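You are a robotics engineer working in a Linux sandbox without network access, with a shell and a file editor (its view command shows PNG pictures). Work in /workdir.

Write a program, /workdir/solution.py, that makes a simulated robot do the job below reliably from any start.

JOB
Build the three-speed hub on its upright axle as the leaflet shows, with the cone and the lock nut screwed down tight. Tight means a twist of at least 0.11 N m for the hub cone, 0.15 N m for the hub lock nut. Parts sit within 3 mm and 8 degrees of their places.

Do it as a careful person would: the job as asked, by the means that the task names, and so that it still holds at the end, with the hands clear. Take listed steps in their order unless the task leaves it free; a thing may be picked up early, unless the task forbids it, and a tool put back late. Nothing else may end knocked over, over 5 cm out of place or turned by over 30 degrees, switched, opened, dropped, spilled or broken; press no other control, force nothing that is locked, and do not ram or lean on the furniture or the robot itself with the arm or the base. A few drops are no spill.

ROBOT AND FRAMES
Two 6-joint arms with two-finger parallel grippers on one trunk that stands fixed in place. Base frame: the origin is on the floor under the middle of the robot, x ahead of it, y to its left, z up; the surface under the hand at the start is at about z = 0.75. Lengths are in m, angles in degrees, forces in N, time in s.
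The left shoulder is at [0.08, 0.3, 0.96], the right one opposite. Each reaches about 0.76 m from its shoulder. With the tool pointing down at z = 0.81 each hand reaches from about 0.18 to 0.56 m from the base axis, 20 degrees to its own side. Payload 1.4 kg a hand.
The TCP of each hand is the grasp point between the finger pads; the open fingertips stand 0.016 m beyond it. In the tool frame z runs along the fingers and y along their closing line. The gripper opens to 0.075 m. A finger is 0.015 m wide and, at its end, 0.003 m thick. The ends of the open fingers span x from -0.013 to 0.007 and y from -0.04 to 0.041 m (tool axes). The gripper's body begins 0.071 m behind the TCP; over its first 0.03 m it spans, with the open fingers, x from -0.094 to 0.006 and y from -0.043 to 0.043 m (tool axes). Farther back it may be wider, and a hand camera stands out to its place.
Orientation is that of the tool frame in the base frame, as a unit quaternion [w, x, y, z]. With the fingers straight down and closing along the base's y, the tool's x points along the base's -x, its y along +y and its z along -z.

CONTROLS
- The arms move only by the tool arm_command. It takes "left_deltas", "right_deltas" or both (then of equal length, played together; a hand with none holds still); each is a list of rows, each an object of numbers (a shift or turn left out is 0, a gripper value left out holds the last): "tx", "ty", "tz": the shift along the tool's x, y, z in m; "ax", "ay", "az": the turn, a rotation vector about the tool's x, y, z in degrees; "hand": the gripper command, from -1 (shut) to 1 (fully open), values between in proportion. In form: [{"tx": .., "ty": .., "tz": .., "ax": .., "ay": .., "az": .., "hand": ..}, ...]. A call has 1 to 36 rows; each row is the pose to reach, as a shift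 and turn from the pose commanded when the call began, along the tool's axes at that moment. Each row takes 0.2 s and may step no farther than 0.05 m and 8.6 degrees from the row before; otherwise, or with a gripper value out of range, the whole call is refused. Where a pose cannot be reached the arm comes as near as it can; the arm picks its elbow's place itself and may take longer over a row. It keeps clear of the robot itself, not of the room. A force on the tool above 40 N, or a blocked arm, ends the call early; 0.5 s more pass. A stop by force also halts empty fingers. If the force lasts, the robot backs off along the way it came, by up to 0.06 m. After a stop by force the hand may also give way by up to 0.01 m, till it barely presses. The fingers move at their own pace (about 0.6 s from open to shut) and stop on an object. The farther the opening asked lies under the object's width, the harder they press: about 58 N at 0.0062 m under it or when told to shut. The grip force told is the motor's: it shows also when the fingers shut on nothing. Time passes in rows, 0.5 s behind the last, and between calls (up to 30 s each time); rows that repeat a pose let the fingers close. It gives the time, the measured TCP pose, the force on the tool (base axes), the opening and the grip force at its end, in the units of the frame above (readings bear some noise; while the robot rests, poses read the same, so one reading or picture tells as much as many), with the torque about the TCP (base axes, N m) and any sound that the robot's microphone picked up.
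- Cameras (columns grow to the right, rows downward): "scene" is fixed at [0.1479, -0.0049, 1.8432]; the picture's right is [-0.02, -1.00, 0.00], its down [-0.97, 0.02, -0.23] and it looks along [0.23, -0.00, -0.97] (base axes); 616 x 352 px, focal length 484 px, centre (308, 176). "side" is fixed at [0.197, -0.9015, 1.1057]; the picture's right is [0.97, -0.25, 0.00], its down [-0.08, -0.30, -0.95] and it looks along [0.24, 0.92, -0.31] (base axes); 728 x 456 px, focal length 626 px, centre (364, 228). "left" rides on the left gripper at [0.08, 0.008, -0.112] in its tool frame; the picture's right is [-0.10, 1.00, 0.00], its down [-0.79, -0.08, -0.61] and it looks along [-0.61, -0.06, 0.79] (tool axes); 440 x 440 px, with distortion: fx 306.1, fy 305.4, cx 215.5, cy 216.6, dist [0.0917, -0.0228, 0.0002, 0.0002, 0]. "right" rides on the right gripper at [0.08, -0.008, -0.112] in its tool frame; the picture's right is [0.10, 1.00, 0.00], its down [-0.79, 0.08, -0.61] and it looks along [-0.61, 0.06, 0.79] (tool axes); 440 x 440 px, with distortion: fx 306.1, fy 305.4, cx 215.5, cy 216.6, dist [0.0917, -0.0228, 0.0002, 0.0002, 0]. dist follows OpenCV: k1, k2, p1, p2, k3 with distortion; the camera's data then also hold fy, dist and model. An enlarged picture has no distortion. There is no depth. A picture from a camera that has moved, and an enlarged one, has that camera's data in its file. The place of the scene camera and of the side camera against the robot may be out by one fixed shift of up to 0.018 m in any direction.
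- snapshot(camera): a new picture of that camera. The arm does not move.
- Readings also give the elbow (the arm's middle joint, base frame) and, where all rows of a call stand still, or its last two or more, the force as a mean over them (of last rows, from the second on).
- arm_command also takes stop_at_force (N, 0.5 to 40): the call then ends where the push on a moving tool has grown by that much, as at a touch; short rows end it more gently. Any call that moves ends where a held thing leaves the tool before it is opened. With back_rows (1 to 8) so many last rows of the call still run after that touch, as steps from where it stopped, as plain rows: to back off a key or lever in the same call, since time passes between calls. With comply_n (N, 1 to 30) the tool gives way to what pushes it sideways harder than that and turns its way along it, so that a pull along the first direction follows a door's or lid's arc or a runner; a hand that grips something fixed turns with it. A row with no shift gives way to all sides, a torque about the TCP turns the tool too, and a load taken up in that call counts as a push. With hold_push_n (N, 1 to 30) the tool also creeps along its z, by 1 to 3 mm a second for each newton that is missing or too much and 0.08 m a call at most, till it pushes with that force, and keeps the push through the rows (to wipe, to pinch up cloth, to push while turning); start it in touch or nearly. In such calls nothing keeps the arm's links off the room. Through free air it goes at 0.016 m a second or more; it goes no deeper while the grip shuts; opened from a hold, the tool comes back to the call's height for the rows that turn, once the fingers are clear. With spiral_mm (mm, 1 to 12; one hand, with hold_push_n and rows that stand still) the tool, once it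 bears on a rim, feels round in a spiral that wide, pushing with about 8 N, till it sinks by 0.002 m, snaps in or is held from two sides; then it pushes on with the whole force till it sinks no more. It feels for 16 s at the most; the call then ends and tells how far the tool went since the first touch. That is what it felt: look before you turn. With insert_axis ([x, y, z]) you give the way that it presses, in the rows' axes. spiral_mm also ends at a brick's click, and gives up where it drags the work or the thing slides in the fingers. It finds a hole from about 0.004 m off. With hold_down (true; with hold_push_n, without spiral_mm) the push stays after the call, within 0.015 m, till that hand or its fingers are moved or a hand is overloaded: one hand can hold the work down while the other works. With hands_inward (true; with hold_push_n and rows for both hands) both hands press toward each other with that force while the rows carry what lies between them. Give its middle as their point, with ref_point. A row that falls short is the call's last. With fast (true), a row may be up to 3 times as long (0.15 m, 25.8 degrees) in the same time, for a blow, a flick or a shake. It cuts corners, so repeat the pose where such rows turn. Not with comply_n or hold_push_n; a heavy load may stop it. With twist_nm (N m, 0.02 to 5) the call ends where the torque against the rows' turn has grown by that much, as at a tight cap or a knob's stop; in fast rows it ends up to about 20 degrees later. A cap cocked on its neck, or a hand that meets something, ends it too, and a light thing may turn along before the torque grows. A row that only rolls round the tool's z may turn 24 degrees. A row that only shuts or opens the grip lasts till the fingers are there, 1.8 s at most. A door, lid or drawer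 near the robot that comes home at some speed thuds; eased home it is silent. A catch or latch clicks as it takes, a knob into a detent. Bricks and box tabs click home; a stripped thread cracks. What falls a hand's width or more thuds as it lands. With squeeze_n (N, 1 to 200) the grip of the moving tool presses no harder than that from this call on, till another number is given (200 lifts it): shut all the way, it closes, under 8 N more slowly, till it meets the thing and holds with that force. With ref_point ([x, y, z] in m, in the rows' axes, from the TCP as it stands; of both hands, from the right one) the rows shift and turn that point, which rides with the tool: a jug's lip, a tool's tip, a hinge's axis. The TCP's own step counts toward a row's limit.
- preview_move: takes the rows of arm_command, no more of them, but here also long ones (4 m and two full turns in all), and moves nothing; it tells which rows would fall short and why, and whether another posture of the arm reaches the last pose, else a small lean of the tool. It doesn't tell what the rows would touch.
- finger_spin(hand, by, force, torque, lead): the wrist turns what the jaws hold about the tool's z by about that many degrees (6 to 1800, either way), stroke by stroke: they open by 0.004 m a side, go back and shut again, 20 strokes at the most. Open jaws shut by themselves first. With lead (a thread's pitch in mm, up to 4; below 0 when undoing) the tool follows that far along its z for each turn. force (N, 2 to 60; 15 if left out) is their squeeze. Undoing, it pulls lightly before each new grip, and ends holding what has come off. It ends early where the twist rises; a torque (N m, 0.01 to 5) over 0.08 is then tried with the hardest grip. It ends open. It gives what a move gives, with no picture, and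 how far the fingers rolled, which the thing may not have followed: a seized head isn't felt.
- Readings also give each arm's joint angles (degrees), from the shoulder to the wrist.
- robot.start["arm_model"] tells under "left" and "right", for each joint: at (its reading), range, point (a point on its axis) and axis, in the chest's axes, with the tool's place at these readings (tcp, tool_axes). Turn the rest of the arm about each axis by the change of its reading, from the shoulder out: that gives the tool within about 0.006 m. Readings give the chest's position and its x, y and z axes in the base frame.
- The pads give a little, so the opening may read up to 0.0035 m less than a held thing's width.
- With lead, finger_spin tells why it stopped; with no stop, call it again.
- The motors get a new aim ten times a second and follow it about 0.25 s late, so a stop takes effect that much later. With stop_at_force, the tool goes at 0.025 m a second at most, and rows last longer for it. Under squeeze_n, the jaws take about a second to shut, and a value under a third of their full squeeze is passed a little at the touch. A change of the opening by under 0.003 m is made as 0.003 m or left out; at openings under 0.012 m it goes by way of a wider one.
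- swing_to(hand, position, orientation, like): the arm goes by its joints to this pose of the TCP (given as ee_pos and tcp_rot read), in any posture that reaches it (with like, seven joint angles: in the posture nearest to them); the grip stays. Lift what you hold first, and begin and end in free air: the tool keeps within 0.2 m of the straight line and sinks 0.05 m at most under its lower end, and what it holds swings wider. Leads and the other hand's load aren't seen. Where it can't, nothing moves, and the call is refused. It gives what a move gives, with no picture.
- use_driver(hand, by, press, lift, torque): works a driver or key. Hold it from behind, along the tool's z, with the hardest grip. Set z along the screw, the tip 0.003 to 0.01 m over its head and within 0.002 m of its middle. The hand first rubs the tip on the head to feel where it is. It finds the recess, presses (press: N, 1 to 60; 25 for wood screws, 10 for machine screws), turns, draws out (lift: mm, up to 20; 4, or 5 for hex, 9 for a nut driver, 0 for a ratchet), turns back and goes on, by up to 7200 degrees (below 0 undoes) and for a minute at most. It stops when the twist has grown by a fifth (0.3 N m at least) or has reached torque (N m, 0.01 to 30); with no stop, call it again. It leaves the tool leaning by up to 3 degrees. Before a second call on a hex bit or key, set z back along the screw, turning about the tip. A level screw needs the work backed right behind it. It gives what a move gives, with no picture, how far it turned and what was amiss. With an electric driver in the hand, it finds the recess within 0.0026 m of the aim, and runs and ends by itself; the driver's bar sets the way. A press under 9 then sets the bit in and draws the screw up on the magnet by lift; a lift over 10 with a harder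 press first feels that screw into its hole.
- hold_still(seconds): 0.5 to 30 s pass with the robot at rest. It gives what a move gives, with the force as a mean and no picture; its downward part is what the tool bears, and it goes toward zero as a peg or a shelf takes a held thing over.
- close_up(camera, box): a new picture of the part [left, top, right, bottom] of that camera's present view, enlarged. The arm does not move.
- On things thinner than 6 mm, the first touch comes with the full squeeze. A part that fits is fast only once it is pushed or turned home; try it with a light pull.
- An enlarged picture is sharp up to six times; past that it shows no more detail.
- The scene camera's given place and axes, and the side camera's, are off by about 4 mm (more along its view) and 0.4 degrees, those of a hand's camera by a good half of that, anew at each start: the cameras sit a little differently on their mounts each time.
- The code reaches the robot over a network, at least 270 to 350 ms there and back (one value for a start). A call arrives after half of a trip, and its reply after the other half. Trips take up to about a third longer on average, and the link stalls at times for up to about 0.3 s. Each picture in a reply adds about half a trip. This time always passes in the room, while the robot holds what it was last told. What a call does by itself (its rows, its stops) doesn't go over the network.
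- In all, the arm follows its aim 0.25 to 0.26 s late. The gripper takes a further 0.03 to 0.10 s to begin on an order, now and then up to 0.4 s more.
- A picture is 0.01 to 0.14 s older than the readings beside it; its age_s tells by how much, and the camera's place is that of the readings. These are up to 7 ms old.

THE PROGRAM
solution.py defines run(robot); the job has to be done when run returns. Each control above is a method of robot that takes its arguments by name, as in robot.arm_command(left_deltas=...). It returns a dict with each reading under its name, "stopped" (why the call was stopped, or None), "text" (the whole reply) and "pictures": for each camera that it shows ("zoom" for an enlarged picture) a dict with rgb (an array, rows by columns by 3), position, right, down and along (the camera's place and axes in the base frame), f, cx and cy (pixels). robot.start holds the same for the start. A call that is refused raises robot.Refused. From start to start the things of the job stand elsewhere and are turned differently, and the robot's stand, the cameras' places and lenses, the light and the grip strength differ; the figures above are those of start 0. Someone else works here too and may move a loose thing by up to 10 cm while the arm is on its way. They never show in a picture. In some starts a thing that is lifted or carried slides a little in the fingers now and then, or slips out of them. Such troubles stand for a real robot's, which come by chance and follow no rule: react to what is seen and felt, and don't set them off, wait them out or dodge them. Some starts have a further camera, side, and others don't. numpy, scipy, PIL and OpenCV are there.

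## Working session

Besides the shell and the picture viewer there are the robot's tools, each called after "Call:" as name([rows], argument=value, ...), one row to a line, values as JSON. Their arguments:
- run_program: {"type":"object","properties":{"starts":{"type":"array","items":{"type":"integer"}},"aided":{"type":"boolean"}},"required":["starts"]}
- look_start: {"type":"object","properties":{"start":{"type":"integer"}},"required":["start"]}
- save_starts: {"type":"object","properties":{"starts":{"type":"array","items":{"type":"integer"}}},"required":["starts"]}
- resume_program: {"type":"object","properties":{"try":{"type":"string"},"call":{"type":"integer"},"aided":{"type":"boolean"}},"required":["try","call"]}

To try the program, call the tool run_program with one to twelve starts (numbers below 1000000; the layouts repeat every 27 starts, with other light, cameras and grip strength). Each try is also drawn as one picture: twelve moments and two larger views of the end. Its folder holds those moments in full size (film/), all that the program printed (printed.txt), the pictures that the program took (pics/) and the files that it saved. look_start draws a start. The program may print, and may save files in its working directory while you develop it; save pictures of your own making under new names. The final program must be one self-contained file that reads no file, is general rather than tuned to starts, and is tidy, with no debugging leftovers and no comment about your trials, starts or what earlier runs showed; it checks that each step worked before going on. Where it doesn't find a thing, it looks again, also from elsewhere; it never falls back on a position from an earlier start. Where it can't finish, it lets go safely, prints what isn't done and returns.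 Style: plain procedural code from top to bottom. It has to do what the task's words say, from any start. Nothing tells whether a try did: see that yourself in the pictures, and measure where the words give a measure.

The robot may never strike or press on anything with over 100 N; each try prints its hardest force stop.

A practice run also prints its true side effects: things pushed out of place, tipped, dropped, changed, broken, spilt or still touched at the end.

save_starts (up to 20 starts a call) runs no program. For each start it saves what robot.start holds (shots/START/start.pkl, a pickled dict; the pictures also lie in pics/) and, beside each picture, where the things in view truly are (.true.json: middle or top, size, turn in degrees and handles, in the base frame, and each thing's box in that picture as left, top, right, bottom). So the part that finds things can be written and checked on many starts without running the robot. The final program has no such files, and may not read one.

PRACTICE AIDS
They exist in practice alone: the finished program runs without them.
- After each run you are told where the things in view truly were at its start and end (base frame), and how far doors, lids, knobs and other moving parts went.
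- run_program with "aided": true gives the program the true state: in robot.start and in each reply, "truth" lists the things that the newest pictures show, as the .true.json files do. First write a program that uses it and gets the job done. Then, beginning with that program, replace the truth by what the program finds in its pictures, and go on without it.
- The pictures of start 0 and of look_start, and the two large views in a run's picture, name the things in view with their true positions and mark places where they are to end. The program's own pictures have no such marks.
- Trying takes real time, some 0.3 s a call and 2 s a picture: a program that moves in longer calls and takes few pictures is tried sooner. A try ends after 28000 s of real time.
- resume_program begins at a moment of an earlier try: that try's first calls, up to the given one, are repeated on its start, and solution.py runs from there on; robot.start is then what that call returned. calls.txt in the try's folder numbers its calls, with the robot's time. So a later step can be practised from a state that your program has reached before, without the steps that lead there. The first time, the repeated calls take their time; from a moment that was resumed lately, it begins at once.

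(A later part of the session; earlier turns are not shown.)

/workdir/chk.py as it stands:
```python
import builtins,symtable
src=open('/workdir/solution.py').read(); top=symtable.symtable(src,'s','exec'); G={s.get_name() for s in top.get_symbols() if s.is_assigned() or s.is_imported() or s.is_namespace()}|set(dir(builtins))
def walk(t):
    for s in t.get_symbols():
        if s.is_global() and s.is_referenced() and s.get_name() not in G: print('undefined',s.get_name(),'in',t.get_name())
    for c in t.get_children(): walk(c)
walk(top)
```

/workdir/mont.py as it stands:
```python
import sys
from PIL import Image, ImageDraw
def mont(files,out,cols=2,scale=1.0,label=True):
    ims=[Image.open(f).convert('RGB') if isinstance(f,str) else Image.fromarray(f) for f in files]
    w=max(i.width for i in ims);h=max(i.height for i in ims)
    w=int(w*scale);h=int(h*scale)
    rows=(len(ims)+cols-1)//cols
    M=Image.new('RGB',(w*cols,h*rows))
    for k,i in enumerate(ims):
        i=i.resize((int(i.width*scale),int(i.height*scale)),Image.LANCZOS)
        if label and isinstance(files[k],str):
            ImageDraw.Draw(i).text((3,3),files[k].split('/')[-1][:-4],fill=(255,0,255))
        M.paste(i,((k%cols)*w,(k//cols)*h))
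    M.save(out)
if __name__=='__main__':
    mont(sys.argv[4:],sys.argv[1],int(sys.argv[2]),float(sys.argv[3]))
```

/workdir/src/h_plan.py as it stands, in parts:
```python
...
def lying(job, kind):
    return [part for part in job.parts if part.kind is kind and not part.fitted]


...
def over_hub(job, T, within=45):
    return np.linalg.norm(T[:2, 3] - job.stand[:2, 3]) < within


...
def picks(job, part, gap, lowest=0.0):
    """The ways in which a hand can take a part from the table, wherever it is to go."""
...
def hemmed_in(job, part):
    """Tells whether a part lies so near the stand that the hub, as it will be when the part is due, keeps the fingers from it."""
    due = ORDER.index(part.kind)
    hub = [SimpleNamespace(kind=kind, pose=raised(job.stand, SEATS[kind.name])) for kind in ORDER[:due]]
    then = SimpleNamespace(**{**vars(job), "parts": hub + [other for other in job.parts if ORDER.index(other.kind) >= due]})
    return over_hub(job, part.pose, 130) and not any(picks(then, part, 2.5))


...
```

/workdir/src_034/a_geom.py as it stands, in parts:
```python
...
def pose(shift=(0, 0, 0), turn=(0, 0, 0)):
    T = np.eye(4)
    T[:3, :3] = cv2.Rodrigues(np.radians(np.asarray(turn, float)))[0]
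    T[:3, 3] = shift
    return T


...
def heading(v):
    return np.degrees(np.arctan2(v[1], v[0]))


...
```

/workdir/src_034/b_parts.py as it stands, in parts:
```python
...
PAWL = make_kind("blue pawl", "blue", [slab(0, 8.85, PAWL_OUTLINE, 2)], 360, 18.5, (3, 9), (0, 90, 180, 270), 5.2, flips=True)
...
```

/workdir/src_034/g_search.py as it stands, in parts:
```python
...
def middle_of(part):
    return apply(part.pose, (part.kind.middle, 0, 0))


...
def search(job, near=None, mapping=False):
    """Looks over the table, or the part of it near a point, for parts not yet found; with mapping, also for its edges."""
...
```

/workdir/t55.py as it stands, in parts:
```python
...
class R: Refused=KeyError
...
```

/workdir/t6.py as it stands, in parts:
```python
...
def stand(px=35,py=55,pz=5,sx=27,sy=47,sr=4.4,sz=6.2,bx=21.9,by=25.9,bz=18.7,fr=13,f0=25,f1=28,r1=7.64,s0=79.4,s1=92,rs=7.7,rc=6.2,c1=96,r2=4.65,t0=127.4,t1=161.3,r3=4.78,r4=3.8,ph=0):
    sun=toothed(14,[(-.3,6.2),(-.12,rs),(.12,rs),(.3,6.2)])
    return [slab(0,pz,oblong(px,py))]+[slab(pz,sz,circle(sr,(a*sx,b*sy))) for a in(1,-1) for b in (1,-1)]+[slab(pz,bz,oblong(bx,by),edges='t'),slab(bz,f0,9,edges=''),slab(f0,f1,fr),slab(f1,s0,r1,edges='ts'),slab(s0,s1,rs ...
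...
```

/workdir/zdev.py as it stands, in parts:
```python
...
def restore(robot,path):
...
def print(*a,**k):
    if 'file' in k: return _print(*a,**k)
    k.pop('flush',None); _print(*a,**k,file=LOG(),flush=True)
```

```bash
cd /workdir; awk '/^[0-9]+ /{n=$1} n>=105&&n<=124' runs/035_start132/log.txt | cut -c1-200 | grep steer; cd runs/035_start132; python3 ../../mont.py ../../m.png 4 0.9 n0108_look.jpg n0115_look.jpg n0119_look.jpg n0123_look.jpg; grep -E "^(109|11[0-9]|12[0-3]) " calls.txt | cut -c1-160 | head -3
```

```text
110 167 steer [2.4 -4.1 -2.5] [-3.3 -1.4 -4.4] [4.6 -1.1 7.9 -0.3 -0.7 0.4]
114 172 steer [4.9 -1.7 -1.] [-3.4 0.7 -0.4] [-0.4 0.8 4.5] [-1. 0.2 3.1 0.2 0.5 0.3]
118 176 steer [-0.9 -0.4 3.5] [-1.7 0.4 -9.9] [2.9 0.2 -0.9] [2.6 -0.4 -1. -0.2 -0.6 0.4]
122 180 steer [5.4 0.2 -1.4] [4.4 -0.6 -0.5] [0.7 0.3 1.] [-2. 1.2 4.3 0.4 0.2 -0.2]
109 165.3 s arm_command
110 166.6 s arm_command
111 167.8 s arm_command
```

View /workdir/m.png

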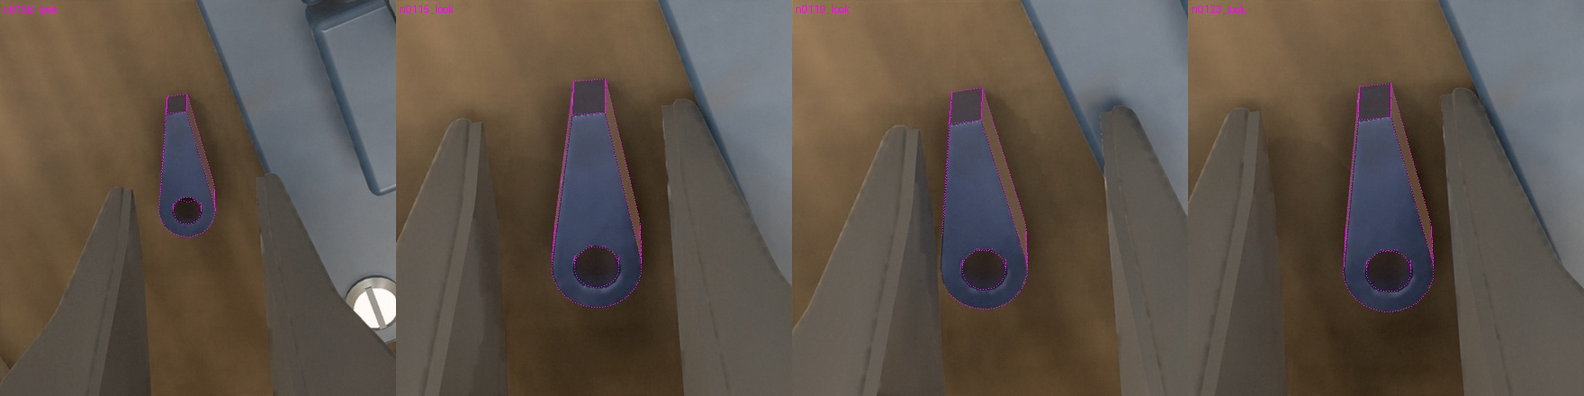

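```bash
cd /workdir; ./mk.sh zdev.py x8.py; cat > t71.py <<'E'
exec(open('t55.py').read().split("def dataset")[0])
def note(*a): pass
def meets_body(*a): return False
d='runs/035_start132'
for cp in (0,1,12):
    job=restore(R(),d+'/cp_%d.pkl'%cp); job.tried=[]
    for p in lying(job,PAWL):
        if over_hub(job,p.pose,100):
            print(cp,middle_of(p)-job.stand[:3,3],heading(p.pose[:,0]),hemmed_in(job,p))
            for gap,low in ((4,0),(2.5,0),(1.5,0),(4,5.4),(2.5,5.4),(1.5,5.4)):
                print('  ',gap,low,[(k.arm.side[0],k.pitch,k.grip,round(k.cost,1)) for k in picks(job,p,gap,low)])
E
python3 t71.py; sed -n 1,94p src/d_arm.py
```

```text
0 [43.37 17.75  0.  ] -107.03252575045698 True
   4 0 []
   2.5 0 []
   1.5 0 []
   4 5.4 [('l', 45, 0, np.float64(12.8)), ('l', 50, 0, np.float64(13.2)), ('l', -10, 180, np.float64(8.9)), ('l', -20, 180, np.float64(10.0))]
   2.5 5.4 [('l', 45, 0, np.float64(12.7)), ('l', 50, 0, np.float64(13.2)), ('l', -10, 180, np.float64(8.6)), ('l', -20, 180, np.float64(9.9))]
   1.5 5.4 [('l', 40, 0, np.float64(13.3)), ('l', 45, 0, np.float64(12.7)), ('l', 50, 0, np.float64(13.2)), ('l', -10, 180, np.float64(8.4)), ('l', -20, 180, np.float64(9.9))]
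1 [47.93 13.26  0.7 ] -108.77852844720005 True
   4 0 []
   2.5 0 []
   1.5 0 []
   4 5.4 []
   2.5 5.4 []
   1.5 5.4 []
12 [47.93 13.26  0.7 ] -108.77852844720005 True
   4 0 []
   2.5 0 []
   1.5 0 []
   4 5.4 []
   2.5 5.4 []
   1.5 5.4 []
# ---------------------------------------------------------------- the arms

JOINTS = [0, 1, 3, 4, 5, 6]
WIDEST = 75.0
# An arm's flaws: six joint offsets, two sag factors, its base's shift and tilt, its hand's shift and turn.
USUAL_FLAWS = np.r_[np.zeros(6), 1, 1, np.zeros(5), 1.5, 0, 2.3, np.zeros(3)]
FLAW_SPREAD = np.r_[1, 1, 1, 1.5, 2.5, 2.5, 0.3, 0.3, 2.5, 2.5, 2.5, 0.8, 0.8, 1, 1, 1, 0.3, 0.3, 0.3]
SAG = np.array([(0, 1.6, 1.5, 0, 0, 0), (0, 0, 0, 4.4, 4.4, 0)]) / 1000  # degrees per mm of lever: arm, wrist


def tool_pose(place, yaw, pitch):
    """The fingers close level and point down, leaning by pitch toward the heading yaw."""
    return pose(place) @ spin(yaw) @ pose(turn=(0, 180 - pitch, 0))


def pitch_of(T):
    return np.degrees(np.arctan2(T[:3, 2] @ toward(yaw_of(T)), -T[2, 2]))


def make_arm(robot, side):
    model = robot.start["arm_model"][side]
    chest = np.eye(4)
    chest[:3, :3], chest[:3, 3] = np.transpose(robot.start["chest axes"]), np.multiply(robot.start["chest position"], 1000)
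    home = pose(np.multiply(model["tcp"], 1000), Rotation.from_matrix(np.transpose(model["tool_axes"])).as_rotvec(degrees=True))
    arm = SimpleNamespace(robot=robot, side=side, outward=1 if side == "left" else -1, home=chest @ home,
                          rest=np.array(model["at"])[JOINTS], limits=np.array(model["range"])[JOINTS],
                          points=apply(chest, np.array(model["point"])[JOINTS] * 1000),
                          axes=unit(np.array(model["axis"])[JOINTS]) @ chest[:3, :3].T,
                          flaws=USUAL_FLAWS, opening=WIDEST, width=WIDEST, held=None, grip=None, hold=None, adrift=True,
                          bias=np.eye(4), post=None, reply=robot.start)
    arm.stated_mount = inverse(arm.home) @ make_view(robot.start["pictures"][side]).stated
    arm.mount = arm.stated_mount.copy()
    arm.read = arm.command = arm.home
    arm.aim = true_pose(arm, arm.home)
    return arm


def forward(arm, joints):
    """The tool's pose at these joint angles, and its change for each joint (per radian)."""
    turns = Rotation.from_rotvec(arm.axes * (joints - arm.rest)[:, None], degrees=True).as_matrix()
    R, t, axes, points = np.eye(3), np.zeros(3), [], []
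    for turn, axis, point in zip(turns, arm.axes, arm.points):
        axes.append(R @ axis)
        points.append(R @ point + t)
        R = R @ turn
        t = points[-1] - R @ point
    T = np.eye(4)
    T[:3, :3], T[:3, 3] = R @ arm.home[:3, :3], R @ arm.home[:3, 3] + t
    return T, np.c_[np.cross(axes, T[:3, 3] - np.array(points)), axes].T


def room_left(arm, joints):
    """How many degrees the joints are from the nearest limit or from a straight elbow."""
    return min((joints - arm.limits[:, 0]).min(), (arm.limits[:, 1] - joints).min(), joints[2] - 22)


def solve_joints(arm, T, joints=None):
    """Joint angles for a tool pose, and their room to the limits (below 0: out of reach)."""
    joints = np.r_[bearing(arm, T[:3, 3]), arm.rest[1:]] if joints is None else joints.copy()
    scale = np.r_[np.full(3, 0.005), np.ones(3)]
    for _ in range(25):
        now, slopes = forward(arm, joints)
        error = np.r_[T[:3, 3] - now[:3, 3], cv2.Rodrigues(T[:3, :3] @ now[:3, :3].T)[0].ravel()] * scale
        if np.abs(error).max() < 2e-5:
            return joints, room_left(arm, joints)
        slopes = slopes * scale[:, None]
        step = np.degrees(slopes.T @ np.linalg.solve(slopes @ slopes.T + 1e-5 * np.eye(6), error))
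        joints += step * min(1, 25 / np.abs(step).max())
    return joints, -90.0


def bend(arm, joints, flaws):
    """How far the joints truly are from their readings: fixed offsets and the sag under the arm's weight."""
    T, slopes = forward(arm, joints)
    levers = slopes[2] + np.cross(slopes[3:].T, T[:3, :3] @ (-35, 0, -90))[:, 2]
    return flaws[:6] - flaws[6:8] @ SAG * levers


def end_flaws(arm, flaws):
    return pose(arm.points[0] + flaws[8:11], (*flaws[11:13], 0)) @ pose(-arm.points[0]), pose(flaws[13:16], flaws[16:])


def flawed_pose(arm, joints, flaws):
    base, hand = end_flaws(arm, flaws)
    return base @ forward(arm, joints + bend(arm, joints, flaws))[0] @ hand


def true_pose(arm, read):
    return flawed_pose(arm, solve_joints(arm, read)[0], arm.flaws)


def command_for(arm, T, near=None):
    """The pose to command so that the tool truly gets to T, with its joint angles and their room to the limits."""
    base, hand = end_flaws(arm, arm.flaws)
```

```bash
cd /workdir; awk '/^[0-9]+ /{n=$1} n>=712&&n<=734' runs/034_start75/log.txt | cut -c1-170 | grep "steer\|WAY\|look"; python3 - <<'E'
import glob,re,collections,numpy as np
C=collections.Counter(); bad=[]
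for d in sorted(glob.glob('runs/03[245]_start*')):
    L=open(d+'/log.txt').read().split('\n'); n=0; st=None
    for l in L:
        if re.search(' WAY | RELAY | RESCUE ',l): n=-1; w=l
        if ' steer ' in l: st=l
        if ' look ' in l: n+=1
        if ' width ' in l and n>0:
            C[n]+=1
            if n>=3: bad.append((d[5:],' '.join(w.split()[2:8]),re.findall(r'\[(.*?)\]',st)[-1]))
            n=-99
print(C)
for b in bad: print(b)
E
```

```text
718 1061 look left blue pawl 0.85 [0.6 -2.34 -1.09 -0.31 0.11 0.36]
720 1064 steer [-1.9 -1.8 -6.9] [0.6 -0.8 -2.7] [0. -0.7 -0.8 -0.1 0.4 0.1]
724 1068 steer [0.7 0.1 -1.8] [1.7 -0.8 1.9] [-1.3 0.1 0.9] [-1.4 0.4 0.6 -0.2 0.3 0.1]
725 1068 look left blue pawl 0.88 [-0.58 0.96 0.76 -0.1 0.01 0.18]
728 1072 steer [-2. 1.3 1.3] [0.3 0.6 2.1] [0.1 -0.3 2.7] [1.8 -0.3 1.7 -0.3 -0.3 0.4]
729 1072 look left blue pawl 0.9 [0.58 1.45 0.66 -0.07 -0.04 0.17]
732 1076 steer [2.4 1.1 2.4] [1.6 -0.7 0.4] [0.7 1.1 -2.1] [-1.7 0.1 -3.8 -0.3 0.1 0.5]
733 1076 look left blue pawl 0.9 [0.38 0.85 -0.76 -0.19 0.17 -0.32]
Counter({1: 459, 2: 153, 3: 87})
('032_start0', 'WAY planet gear left 40 270', '-0.2 0.3 -0.1 -0.4 -0.1 -0.1')
('032_start0', 'WAY blue pawl left 30 90', '-0.7 -0.1 -0.1 -0. -0. 0.1')
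('032_start11', 'WAY large ball cage right 45', '-1. -1. -1. -0.1 -0.1 -0.')
('032_start11', 'WAY red spring left 45 310', '0.2 -0.1 -0.4 -0.5 -0.2 -0.2')
('032_start13', 'WAY planet gear left 40 290', '-0.6 0.2 -0. 0.1 0.2 -0.3')
('032_start13', 'RELAY blue pawl left 20 270', '-0.2 0.8 -0.5 -0.1 0.1 -0.3')
('032_start14', 'WAY sliding clutch left 40 0', '0.1 -0.2 0.1 0.4 0.2 -0.')
('032_start14', 'WAY hub shell right 45 10', '-1.5 -0.1 -0.6 -0.2 0.6 -0.2')
('032_start14', 'WAY small ball cage right 35', '-0.5 0.1 -0.3 -0.1 0.4 0.')
('032_start14', 'WAY lock nut left 30 300', '-0.2 0.4 -0.9 -0.3 0.2 -0.1')
('032_start15', 'WAY planet carrier left 35 220', '-0.6 -0.7 0.6 0.4 -0.1 0.4')
('032_start15', 'WAY blue pawl left 30 90', '0.1 0.6 -0.6 -0.2 -0.1 -0.2')
('032_start15', 'RELAY blue pawl right 20 270', '0.4 0.8 -1.2 -0.1 -0.3 -0.')
('032_start15', 'WAY small ball cage left 30', '0.6 -0. -0.2 -0.4 0.2 0.2')
('032_start16', 'WAY red spring left 45 310', '-0.5 0.9 -0.3 0.3 0. -0.1')
('032_start16', 'RELAY blue pawl left 50 270', '0.6 0.6 1.8 0.4 0. 0.1')
('032_start18', 'WAY large ball cage left 45', '-0. 1.1 -0. 0.5 0.5 0.5')
('032_start18', 'WAY planet gear left 40 0', '-0.2 -0.1 0.2 0. -0. 0.')
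('032_start18', 'RELAY blue pawl right 30 0', '-0.1 -0.7 -1.3 0.2 0.1 0.2')
('032_start18', 'WAY hub shell right 50 10', '-0.3 -0.4 -0.9 0.2 0.2 -0.')
('032_start22', 'WAY planet gear right 40 30', '0.1 -0.1 0.5 0.4 -0.3 0.2')
('032_start22', 'WAY blue pawl left 30 90', '0.1 -0.3 0.5 -0.2 -0.2 0.3')
('032_start24', 'WAY large ball cage left 40', '-0.1 0.7 -0.2 0.5 0.2 0.3')
('032_start24', 'WAY gear ring right 40 0', '0.8 -0.3 0.3 -0.2 -0.4 -0.1')
('032_start24', 'WAY blue pawl left 30 90', '-0.5 -1.5 0.4 -0.2 -0.3 -0.6')
('032_start24', 'WAY hub shell right 45 0', '1.2 -1.3 -0.1 -0. -0.3 -0.1')
('032_start24', 'WAY lock nut right 40 0', '-0.7 -0.2 0.4 0.1 0. 0.5')
('032_start25', 'WAY brass ball ring left 50', '-0.5 -0.7 0.5 0. 0.2 0.')
('032_start25', 'WAY red spring left 45 350', '2. -1.9 0.3 -0.5 -0.2 -0.2')
('032_start25', 'WAY hub cone right 40 30', '-0.8 -0.2 0.1 0.1 -0.2 -0.1')
('032_start26', 'WAY red spring left 45 340', '-1.4 0.4 -0.3 0. -0.1 0.1')
('032_start26', 'WAY sliding clutch left 40 270', '1.4 -0.4 -0. -0.1 -0.4 0.1')
('032_start26', 'WAY small ball cage right 30', '0.9 0. -0. 0.1 -0.3 -0.2')
('034_start55', 'WAY gear ring right 30 60', '0.3 0.8 0.5 0. -0. 0.2')
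('034_start55', 'WAY blue pawl right 30 90', '0.7 0.9 -0.2 0.4 -0.5 -0.1')
('034_start55', 'WAY small ball cage right 30', '0.9 -0.7 0. 0. 0.2 0.')
('034_start56', 'WAY red spring right 45 80', '-0.1 -1.5 -1.1 -0.6 -0.2 -0.2')
('034_start56', 'WAY planet carrier right 35 70', '-0.4 -0.4 -1.5 -0.2 0.1 0.2')
('034_start56', 'WAY blue pawl left 30 90', '0.4 0.5 -0.5 -0.2 -0.5 0.2')
('034_start58', 'WAY small ball cage right 35', '0.1 0.6 -0.1 0.2 0. -0.1')
('034_start59', 'WAY brass ball ring left 50', '0.2 -0.4 0.6 0.2 0.3 -0.')
('034_start59', 'WAY green spacer right 45 30', '-0.7 0.2 0.4 0.1 0.3 -0.1')
('034_start60', 'WAY red spring left 45 60', '1.9 -1. -0.3 -0.4 -0.2 -0.5')
('034_start60', 'WAY planet gear right 40 30', '-0. 0.4 -0.7 0.2 -0. -0.2')
('034_start60', 'WAY planet gear left 40 20', '0.3 -0.1 0.5 0.1 -0.3 -0.4')
('034_start60', 'WAY planet gear right 40 30', '-0.7 -0.4 -0.7 0.4 -0.1 -0.2')
('034_start60', 'WAY blue pawl right 30 90', '-0.3 0.1 -0.2 -0.1 -0.2 0.3')
('034_start60', 'WAY hub cone right 30 10', '-0.8 -0.7 -0.6 0.1 -0. -0.1')
('034_start61', 'WAY blue pawl left 30 90', '-0.1 -0.1 -0.9 0. -0.2 0.6')
('034_start63', 'WAY red spring left 40 330', '1.4 -0.4 -0.9 -0.9 -0.5 -0.')
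('034_start63', 'WAY pawl plate right 30 60', '-0.9 -0.4 -0.1 -0.2 0.3 -0.2')
('034_start64', 'WAY hub cone right 30 20', '0.2 0.4 -0.4 -0. -0.4 -0.')
('034_start73', 'WAY large ball cage right 45', '0. -0.6 -0.5 -0.4 0.5 -0.1')
('034_start73', 'WAY sprocket driver left 45 330', '-0.5 -0.6 -0.3 -0.1 0.1 -0.5')
('034_start75', 'WAY blue pawl left 25 90', '1.9 -1. 1.8 -0.2 -0.1 0.3')
('035_start108', 'WAY red spring left 45 290', '-0.2 0.4 -0.1 0.2 0.5 -0.1')
('035_start108', 'WAY blue pawl left 30 90', '0.2 -0.7 0.4 -0.2 -0.3 0.6')
('035_start111', 'WAY blue pawl left 25 90', '-0.3 -0. -0. -0.1 -0.1 -0.')
('035_start111', 'RELAY blue pawl right 0 270', '-0.8 0.2 -1.6 -0.3 0.1 -0.')
('035_start111', 'WAY blue pawl left 30 90', '-0.2 -0.4 -0.2 -0.3 -0.2 0.3')
('035_start116', 'WAY red spring left 40 0', '-1.4 0.9 -0.7 -0. 0.7 0.1')
('035_start116', 'WAY planet gear left 40 330', '-0.4 -0.1 -0.6 -0. -0.2 0.1')
('035_start116', 'RELAY blue pawl right 20 270', '0. 0.2 -0.5 0.1 0.2 0.1')
('035_start120', 'WAY gear ring left 30 310', '0.5 -0.3 0.1 -0.1 -0. -0.2')
('035_start120', 'RELAY blue pawl right 20 270', '0.6 0.7 -0.1 0.4 -0.6 -0.3')
('035_start120', 'WAY small ball cage right 40', '0.3 -0. 0.4 -0.4 0.1 -0.3')
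('035_start120', 'WAY hub cone right 40 10', '1.8 0.7 1.6 0.1 -0.2 -0.')
('035_start123', 'WAY large ball cage left 45', '1.6 -0.7 0.9 0.1 0.2 0.1')
('035_start123', 'WAY sliding clutch left 40 180', '0.7 -0.6 -0.1 -0.1 -0. 0.1')
('035_start123', 'WAY pawl plate left 25 320', '-0.1 0.3 -2.1 0. 0.2 -0.5')
('035_start125', 'WAY planet gear right 40 40', '-0.4 -0.1 -0.7 0.1 -0.2 -0.4')
('035_start125', 'WAY blue pawl right 35 90', '-0.2 0.4 -0.7 0.1 -0. -0.3')
('035_start128', 'WAY planet carrier left 35 200', '0.8 0.2 0.7 -0.1 -0.2 -0.3')
('035_start130', 'WAY gear ring right 30 350', '-1.7 0.4 -2.5 0.2 0.5 0.3')
('035_start130', 'WAY blue pawl left 25 90', '-0.5 0.2 -0.9 -0.2 -0.3 0.1')
('035_start131', 'WAY red spring right 45 30', '0.2 -0.4 -0.1 0.2 -0.4 -0.2')
('035_start131', 'WAY sliding clutch left 40 0', '1.3 -0.6 0.1 -0.6 -0.3 0.3')
('035_start131', 'RELAY blue pawl right 40 270', '0.4 -0.8 -0.9 0.1 -0.2 -0.6')
('035_start132', 'WAY sprocket driver left 45 320', '1.2 0.9 0.2 -0.1 -0.6 -0.5')
('035_start132', 'WAY planet carrier left 35 300', '0.5 -1.7 -0. -0.1 -0.1 -0.1')
('035_start132', 'WAY gear ring right 45 350', '-0.4 -0.6 0.5 -0.1 -0.3 -0.2')
('035_start132', 'WAY blue pawl left 30 90', '-0.4 1.1 -1.1 0.1 0.1 -0.2')
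('035_start133', 'WAY planet gear left 50 320', '0.5 0.3 0.5 0.1 -0.2 -0.2')
('035_start133', 'WAY gear ring right 40 10', '-0.4 0.5 -0.4 0.1 -0.4 -0.2')
('035_start133', 'WAY hub cone right 40 30', '-0. 0.2 0.7 0.2 -0. 0.2')
('035_start134', 'WAY red spring left 45 340', '-1.9 0.1 -0.1 -0.1 -0. -0.')
('035_start134', 'WAY planet carrier left 35 210', '-0.2 0.2 0. 0.4 0.3 -0.3')
```

```bash
cd /workdir && ls && wc -l src/* && cat mk.sh && cat ed.py && cat sm.sh
```

```text
chk.py
dev.py
e1.py
e2.py
e3.py
e4.py
e5.py
ed.py
lay.py
lg.sh
lib0.py
log.txt
m.png
m2.png
mk.sh
mont.py
pics
runs
sh.sh
shapes0.py
shots
sm.sh
solution.py
src
src_025
src_027
src_030
src_032
src_034
st.py
start0
t1.py
t10.py
t11.py
t12.py
t13.py
t14.py
t15.py
t16.py
t17.py
t18.py
t19.py
t2.py
t20.py
t21.py
t22.py
t23.py
t24.py
t25.py
t26.py
t27.py
t28.py
t29.py
t3.py
t30.py
t31.py
t32.py
t33.py
t34.py
t35.py
t36.py
t37.py
t4.py
t40.py
t41.py
t42.py
t43.py
t44.py
t45.py
t5.py
t50.py
t51.py
t52.py
t53.py
t54.py
t55.py
t56.py
t57.py
t58.py
t59.py
t6.py
t60.py
t61.py
t62.py
t63.py
t64.py
t65.py
t66.py
t67.py
t68.py
t69.py
t7.py
t70.py
t71.py
t8.py
t9.py
tmp
x1.py
x10.py
x11.py
x2.py
x3.py
x4.py
x5.py
x6.py
x7.py
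x8.py
x9.py
zdev.py
   210 src/a_geom.py
    77 src/b_parts.py
   206 src/c_vision.py
   238 src/d_arm.py
   114 src/e_room.py
   104 src/f_survey.py
   283 src/g_search.py
   242 src/h_plan.py
   518 src/i_handle.py
   254 src/k_main.py
  2246 total
#!/bin/bash
cd /workdir; for f in src/*.py "$@"; do cat $f; echo; echo; done > solution.py
python3 chk.py
def sub(path, old, new):
    p='/workdir/src/'+path; s=open(p).read()
    assert s.count(old)==1, (path, s.count(old), old[:60])
    open(p,'w').write(s.replace(old,new))
def func(path, name, new):
    import re
    p='/workdir/src/'+path; s=open(p).read()
    m=re.search(r'^def %s\(.*?(?=^\S|\Z)'%name, s, re.S|re.M); assert m, name
    m=re.search(r'^def %s\(.*?\n(?:(?:[ \t].*)?\n)*'%name, s, re.M)
    tail='\n\n' if s[m.end():].strip() else ''
    open(p,'w').write(s[:m.start()]+(new.strip('\n')+'\n'+tail if new.strip() else '')+s[m.end():])
#!/bin/bash
# summary of a run
for d in /workdir/runs/$1_start*; do echo "== ${d##*/} $(grep -c CHECKPOINT $d/log.txt)cp $(grep -o "STAND.*" $d/log.txt|cut -c7-22) wig $(grep -c wiggle $d/log.txt) $(tail -1 $d/log.txt)"
awk '/CHECKPOINT/{cp=$2} /^[0-9]+ /{n=$1} /MISSING \[\] 18/{next} /torque grew/{next} /Trouble|Not done|RESCUE|RELAY|HUNG|FAILED|MISSING|Error|\[call|ASIDE/{print "  cp" cp " c" n " " $0}' $d/log.txt | cut -c1-${2:-130} | awk '{k=$0; sub(/^ *cp[0-9]* c[0-9]* /,"",k); if(k==p){r++} else {if(r)print "     x" r; r=0; print}; p=k} END{if(r)print "     x" r}' | head -${3:-14}; done
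```

```bash
cd /workdir && cat src/k_main.py
```

```text
# ---------------------------------------------------------------- the steps of the job

def above_seat(part):
    return part.pose[2, 3] - TABLE - SEATS[part.kind.name]


def seat_held_part(job, arm, gates):
    """Lowers the held part onto the hub and lets it go there."""
    part = arm.held
    bring_home(job, arm, gates)
    let_go(arm)
    part.fitted = True
    if part.kind.name not in TWISTS:
        part.pose = raised(part.pose, -above_seat(part))


def fit_part(job, part, way):
    """Takes a part from the table to its seat."""
    kind, arm, watcher = part.kind, way.arm, other_arm(job, way.arm)
    note("WAY", kind.name, arm.side, way.pitch, way.grip, way.gap, way.yaw, way.cost)
    base, seat, yaw = free_pins(job, kind)[0], None, way.yaw
    if base is not None:
        watch(job, watcher)
        look_at_hub(job, watcher, base, 0, 10)
        turn = base_turn(job, kind, yaw, way.grip)[0]
        if abs(turn) > 12 and kind is PLATE:
            raise Trouble("the planet carrier has turned")
        if abs(turn) > 6 and kind is not PLATE:
            turn_on_axle(job, base, turn)
        turn, seat = base_turn(job, kind, yaw, way.grip)
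        yaw -= turn
    part.base, part.seat = base, seat
    take(job, part, way)
    short = pose(-12 * toward(yaw) * (kind in (PLANET, PAWL)))
    travel(job, arm, short @ over_seat(job, kind, yaw, way.grip, GATES[kind.name][0][0] + 12) @ inverse(arm.grip))
    watch(job, watcher)
    look_in_hand(job, arm)
    seat_held_part(job, arm, GATES[kind.name])


def fetch(job, kind):
    """Brings a part of this kind to the hub or, if no hand can do that well in one go, to a better place on the table."""
    if not lying(job, kind) and job.tried.count("search") < 2:
        job.tried.append("search")
        search(job)
    if job.tried.count("rescue") < 3 and (rescue := choose_rescue(job)):
        part, pick = rescue
        note("RESCUE", part.kind.name, pick.arm.side, pick.pitch, pick.grip, pick.gap, pick.lowest)
        job.tried.append("rescue")
        take(job, part, pick)
        set_aside(job, pick.arm)
        return park(job, pick.arm)
    wanted = sum(other is kind for other in ORDER) - len(fitted(job, kind))
    parts, berths = sorted(lying(job, kind), key=lambda part: -part.score)[:wanted], {}
    if not parts:
        raise Trouble(f"no {kind.name} is to be seen")
    for gap in (FINGER_GAP, 2.5, 1.5):
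        ways = [(way, part) for part in parts if (way := choose_way(job, part, part.pose, berths, gap))]
        way, nearest = min(ways, key=lambda option: option[0].cost, default=(None, None))
        cost = np.inf if way is None else way.cost - 2 * job.tried.count("relay")
        for part in parts if cost > awkward(kind) else ():
            if relay := choose_relay(job, part, berths, gap, cost - 2.5):
                note("RELAY", kind.name, relay.arm.side, relay.pitch, relay.grip, gap, relay.at[:2, 3], cost)
                job.tried += ["relay", relay.spot]
                take(job, part, relay)
                put_down(job, relay.arm, relay.at)
                return park(job, relay.arm)
        if way is not None:
            return fit_part(job, nearest, way)
    raise Trouble(f"no hand can take the {kind.name}")


def find_on_hub(job, part):
    """Measures with both cameras how high a part sits on its axle or pin. Tells whether it is there at all."""
    arms = sorted(job.arms, key=at_post)
    for arm in arms:
        watch(job, arm)
    if part.kind in (PLANET, PAWL):
        look_at_hub(job, arms[-1], part.base, 0, 25)
    if max(look_at_hub(job, arm, part, rise, twist) for arm, rise, twist in zip(arms[::-1], (9, 3), (25, 5))) > 0.5:
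        return True
    half = (GATES[part.kind.name][0][0] + 2 - SEATS[part.kind.name]) / 2
    for arm in arms:
        part.pose = raised(part.pose, half - above_seat(part))
        if look_at_hub(job, arm, part, half + 1.5, 0 if part.kind.period < 60 else 15) > 0.5:
            return True
    return False


def reseat(job, part):
    """Takes hold of a part that hangs above its seat and brings it down."""
    way, kind = choose_swing(job, part, 0), part.kind
    yaws = heading(part.pose[:, 0]) + np.array([90] if kind is PAWL else kind.grips)
    yaw = yaws[np.abs(wrap(yaws - (heading(job.stand[:3, 3] - part.pose[:3, 3]) if kind is PLANET else (way.low + way.high) / 2))).argmin()]
    arm = way.arm
    straddle(job, way, part, wrap(yaw))
    grip_on_axle(arm, part, yaw, way.pitch, 200)
    arm.held, arm.grip, part.fitted = part, inverse(arm.bias @ tool_now(arm)) @ part.pose, False
    arm.hold = inverse(arm.grip)
    watch(job, other_arm(job, arm))
    seat_held_part(job, arm, [gate for gate in GATES[kind.name] if gate[0] < held_height(arm) + 3])


def secure(job, part):
    """Checks a part that has been put on the hub, and works it home if need be. Tells whether it is done."""
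    if not find_on_hub(job, part):
        raise Lost(part, "is not on the hub")
    threaded = part.kind.name in TWISTS
    if threaded and above_seat(part) < 8:
        screw_down(job, part)
        if find_on_hub(job, part) and above_seat(part) < 1.2:
            return True
        raise Trouble(f"the {part.kind.name} is tight short of its seat")
    if above_seat(part) < 1.6:
        return True
    note("HUNG", part.kind.name, above_seat(part))
    reseat(job, part)
    return False


def set_aside(job, arm):
    """Lifts the held part clear and sets it down on a free spot of the table."""
    part, hold = arm.held, arm.hold
    rise = AXLE_TIP + 10 if over_hub(job, held_pose(arm)) else 20
    if held_height(arm) < rise:
        ease(arm)
        move(arm, raised(arm.aim, rise - held_height(arm) + 8), step=8)
    for spot in free_spots(job, part):
        at = pose((*spot, TABLE), (0, 0, bearing(arm, spot) - yaw_of(hold))) @ pose((-part.kind.middle, 0, 0))
        if best_grips(job, arm, part, at, pitch_of(hold), [round(yaw_of(hold)) % 360]):
            return put_down(job, arm, at)
    raise Trouble(f"there is no room to put the {part.kind.name} down")


def back_off(job, arm):
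    """Moves the tool a little way up, outward or back, wherever that gives it more room."""
    solids, points = riding_solids(arm), obstacles(job, arm)
    for shift in ((0, 0, 30), (0, 50 * arm.outward, 10), (-40, 0, 10)):
        start = arm.aim
        gaps = [clearance(job, pose(np.multiply(shift, share)) @ start, solids, points) for share in np.linspace(0, 1, 6)]
        if reaches(arm, pose(shift) @ start, 1) and min(gaps) > min(gaps[0], 6) - 1.5:
            move(arm, pose(shift) @ start, step=8, settle=0)


def free_hand(job, arm):
    """Empties a hand without dropping anything, and parks it."""
    if arm.held:
        set_aside(job, arm)
    elif arm.opening == 0 and arm.width > 3:
        ease(arm)
        set_fingers(arm, arm.width + 2 * FINGER_GAP)
    if arm.aim[2, 3] < TABLE + AXLE_TIP + 20 and reaches(arm, raised(arm.aim, 25), 1):
        move(arm, raised(arm.aim, 25), step=8, settle=0)
    park(job, arm)


def free_hands(job):
    """Frees both hands, the lower one first; one that is hemmed in backs off and waits for the other."""
    waiting = sorted(job.arms, key=lambda arm: arm.aim[2, 3])
    for _ in range(6):
        arm = waiting.pop(0)
        try:
            free_hand(job, arm)
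        except Lost:
            raise
        except Trouble:
            back_off(job, arm)
            waiting.append(arm)
        if not waiting:
            return
    raise Trouble("the hands can't get clear")


def look_again(job, part):
    """Looks for a part that got lost: on the hub if it was lost over it, then on the table round there."""
    place = middle_of(part)
    if place[2] > TABLE + 25 and over_hub(job, part.pose, 100):
        part.pose, part.fitted = job.stand if part.base is None else part.base.pose @ part.seat, True
        part.pose = raised(part.pose, -above_seat(part))
        job.parts.append(part)
        if find_on_hub(job, part):
            return
        job.parts.pop()
    search(job, place)
    search(job)


def build(job, kind):
    """Does one step of the leaflet, setting right what goes wrong on the way. Tells whether it got done."""
    before, job.tried = len(fitted(job, kind)), []
    lost, upset = None, False
    for _ in range(14):
        try:
            if upset:
                free_hands(job)
                upset = False
            if lost is not None:
                part, lost = lost, None
                look_again(job, part)
            if len(fitted(job, kind)) == before:
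                fetch(job, kind)
            elif secure(job, part := next(part for part in fitted(job, kind) if not part.done)):
                part.done = True
                return True
        except Trouble as trouble:
            print(f"Trouble: {trouble}.")
            upset = True
            if isinstance(trouble, Lost):
                lost = trouble.part
                job.parts = [part for part in job.parts if part is not lost]
    return False


def survey(job):
    """Learns the arms' errors, and finds the stand, the table's edges, the leaflet and the parts."""
    calibrate(job)
    for arm in job.arms:
        arm.lookouts = lookouts(arm)
    search(job, mapping=True)
    for arm in job.arms:
        arm.post = find_post(job, arm)
    note("MISSING", [kind.name for kind in missing(job)], len(job.parts), "STAND", job.stand[:2, 3])


def clear_hands(job):
    """Leaves both hands empty and parked. A part that can't be carried off is set down where it is."""
    for _ in range(3):
        try:
            return free_hands(job)
        except Trouble as trouble:
            print(f"Trouble: {trouble}.")
        for arm in job.arms:
            if arm.held:
                with suppress(Trouble):
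                    lower(arm, -3, 10)
                    let_go(arm)


def run(robot):
    cv2.setNumThreads(1)
    job = SimpleNamespace(arms=[make_arm(robot, side) for side in ("right", "left")], parts=[], stand=None, sightings=[], tried=[],
                          fixed_points=np.zeros((0, 3)), table=np.zeros((2, 2)), leaflet=(),
                          walls=TRUNK + (convex(box((-400, 2000), (400, 2000), (0, 2000))),))
    steps = list(ORDER)
    try:
        survey(job)
        note("checkpoint", job, 0)
        while steps and build(job, steps[0]):
            steps.pop(0)
            note("checkpoint", job, len(ORDER) - len(steps))
    except (Trouble, robot.Refused) as trouble:
        print(f"Trouble: {trouble}.")
    clear_hands(job)
    print("Not done: " + ", ".join(kind.name for kind in steps) + "." if steps else "The hub is built and screwed tight.")
```

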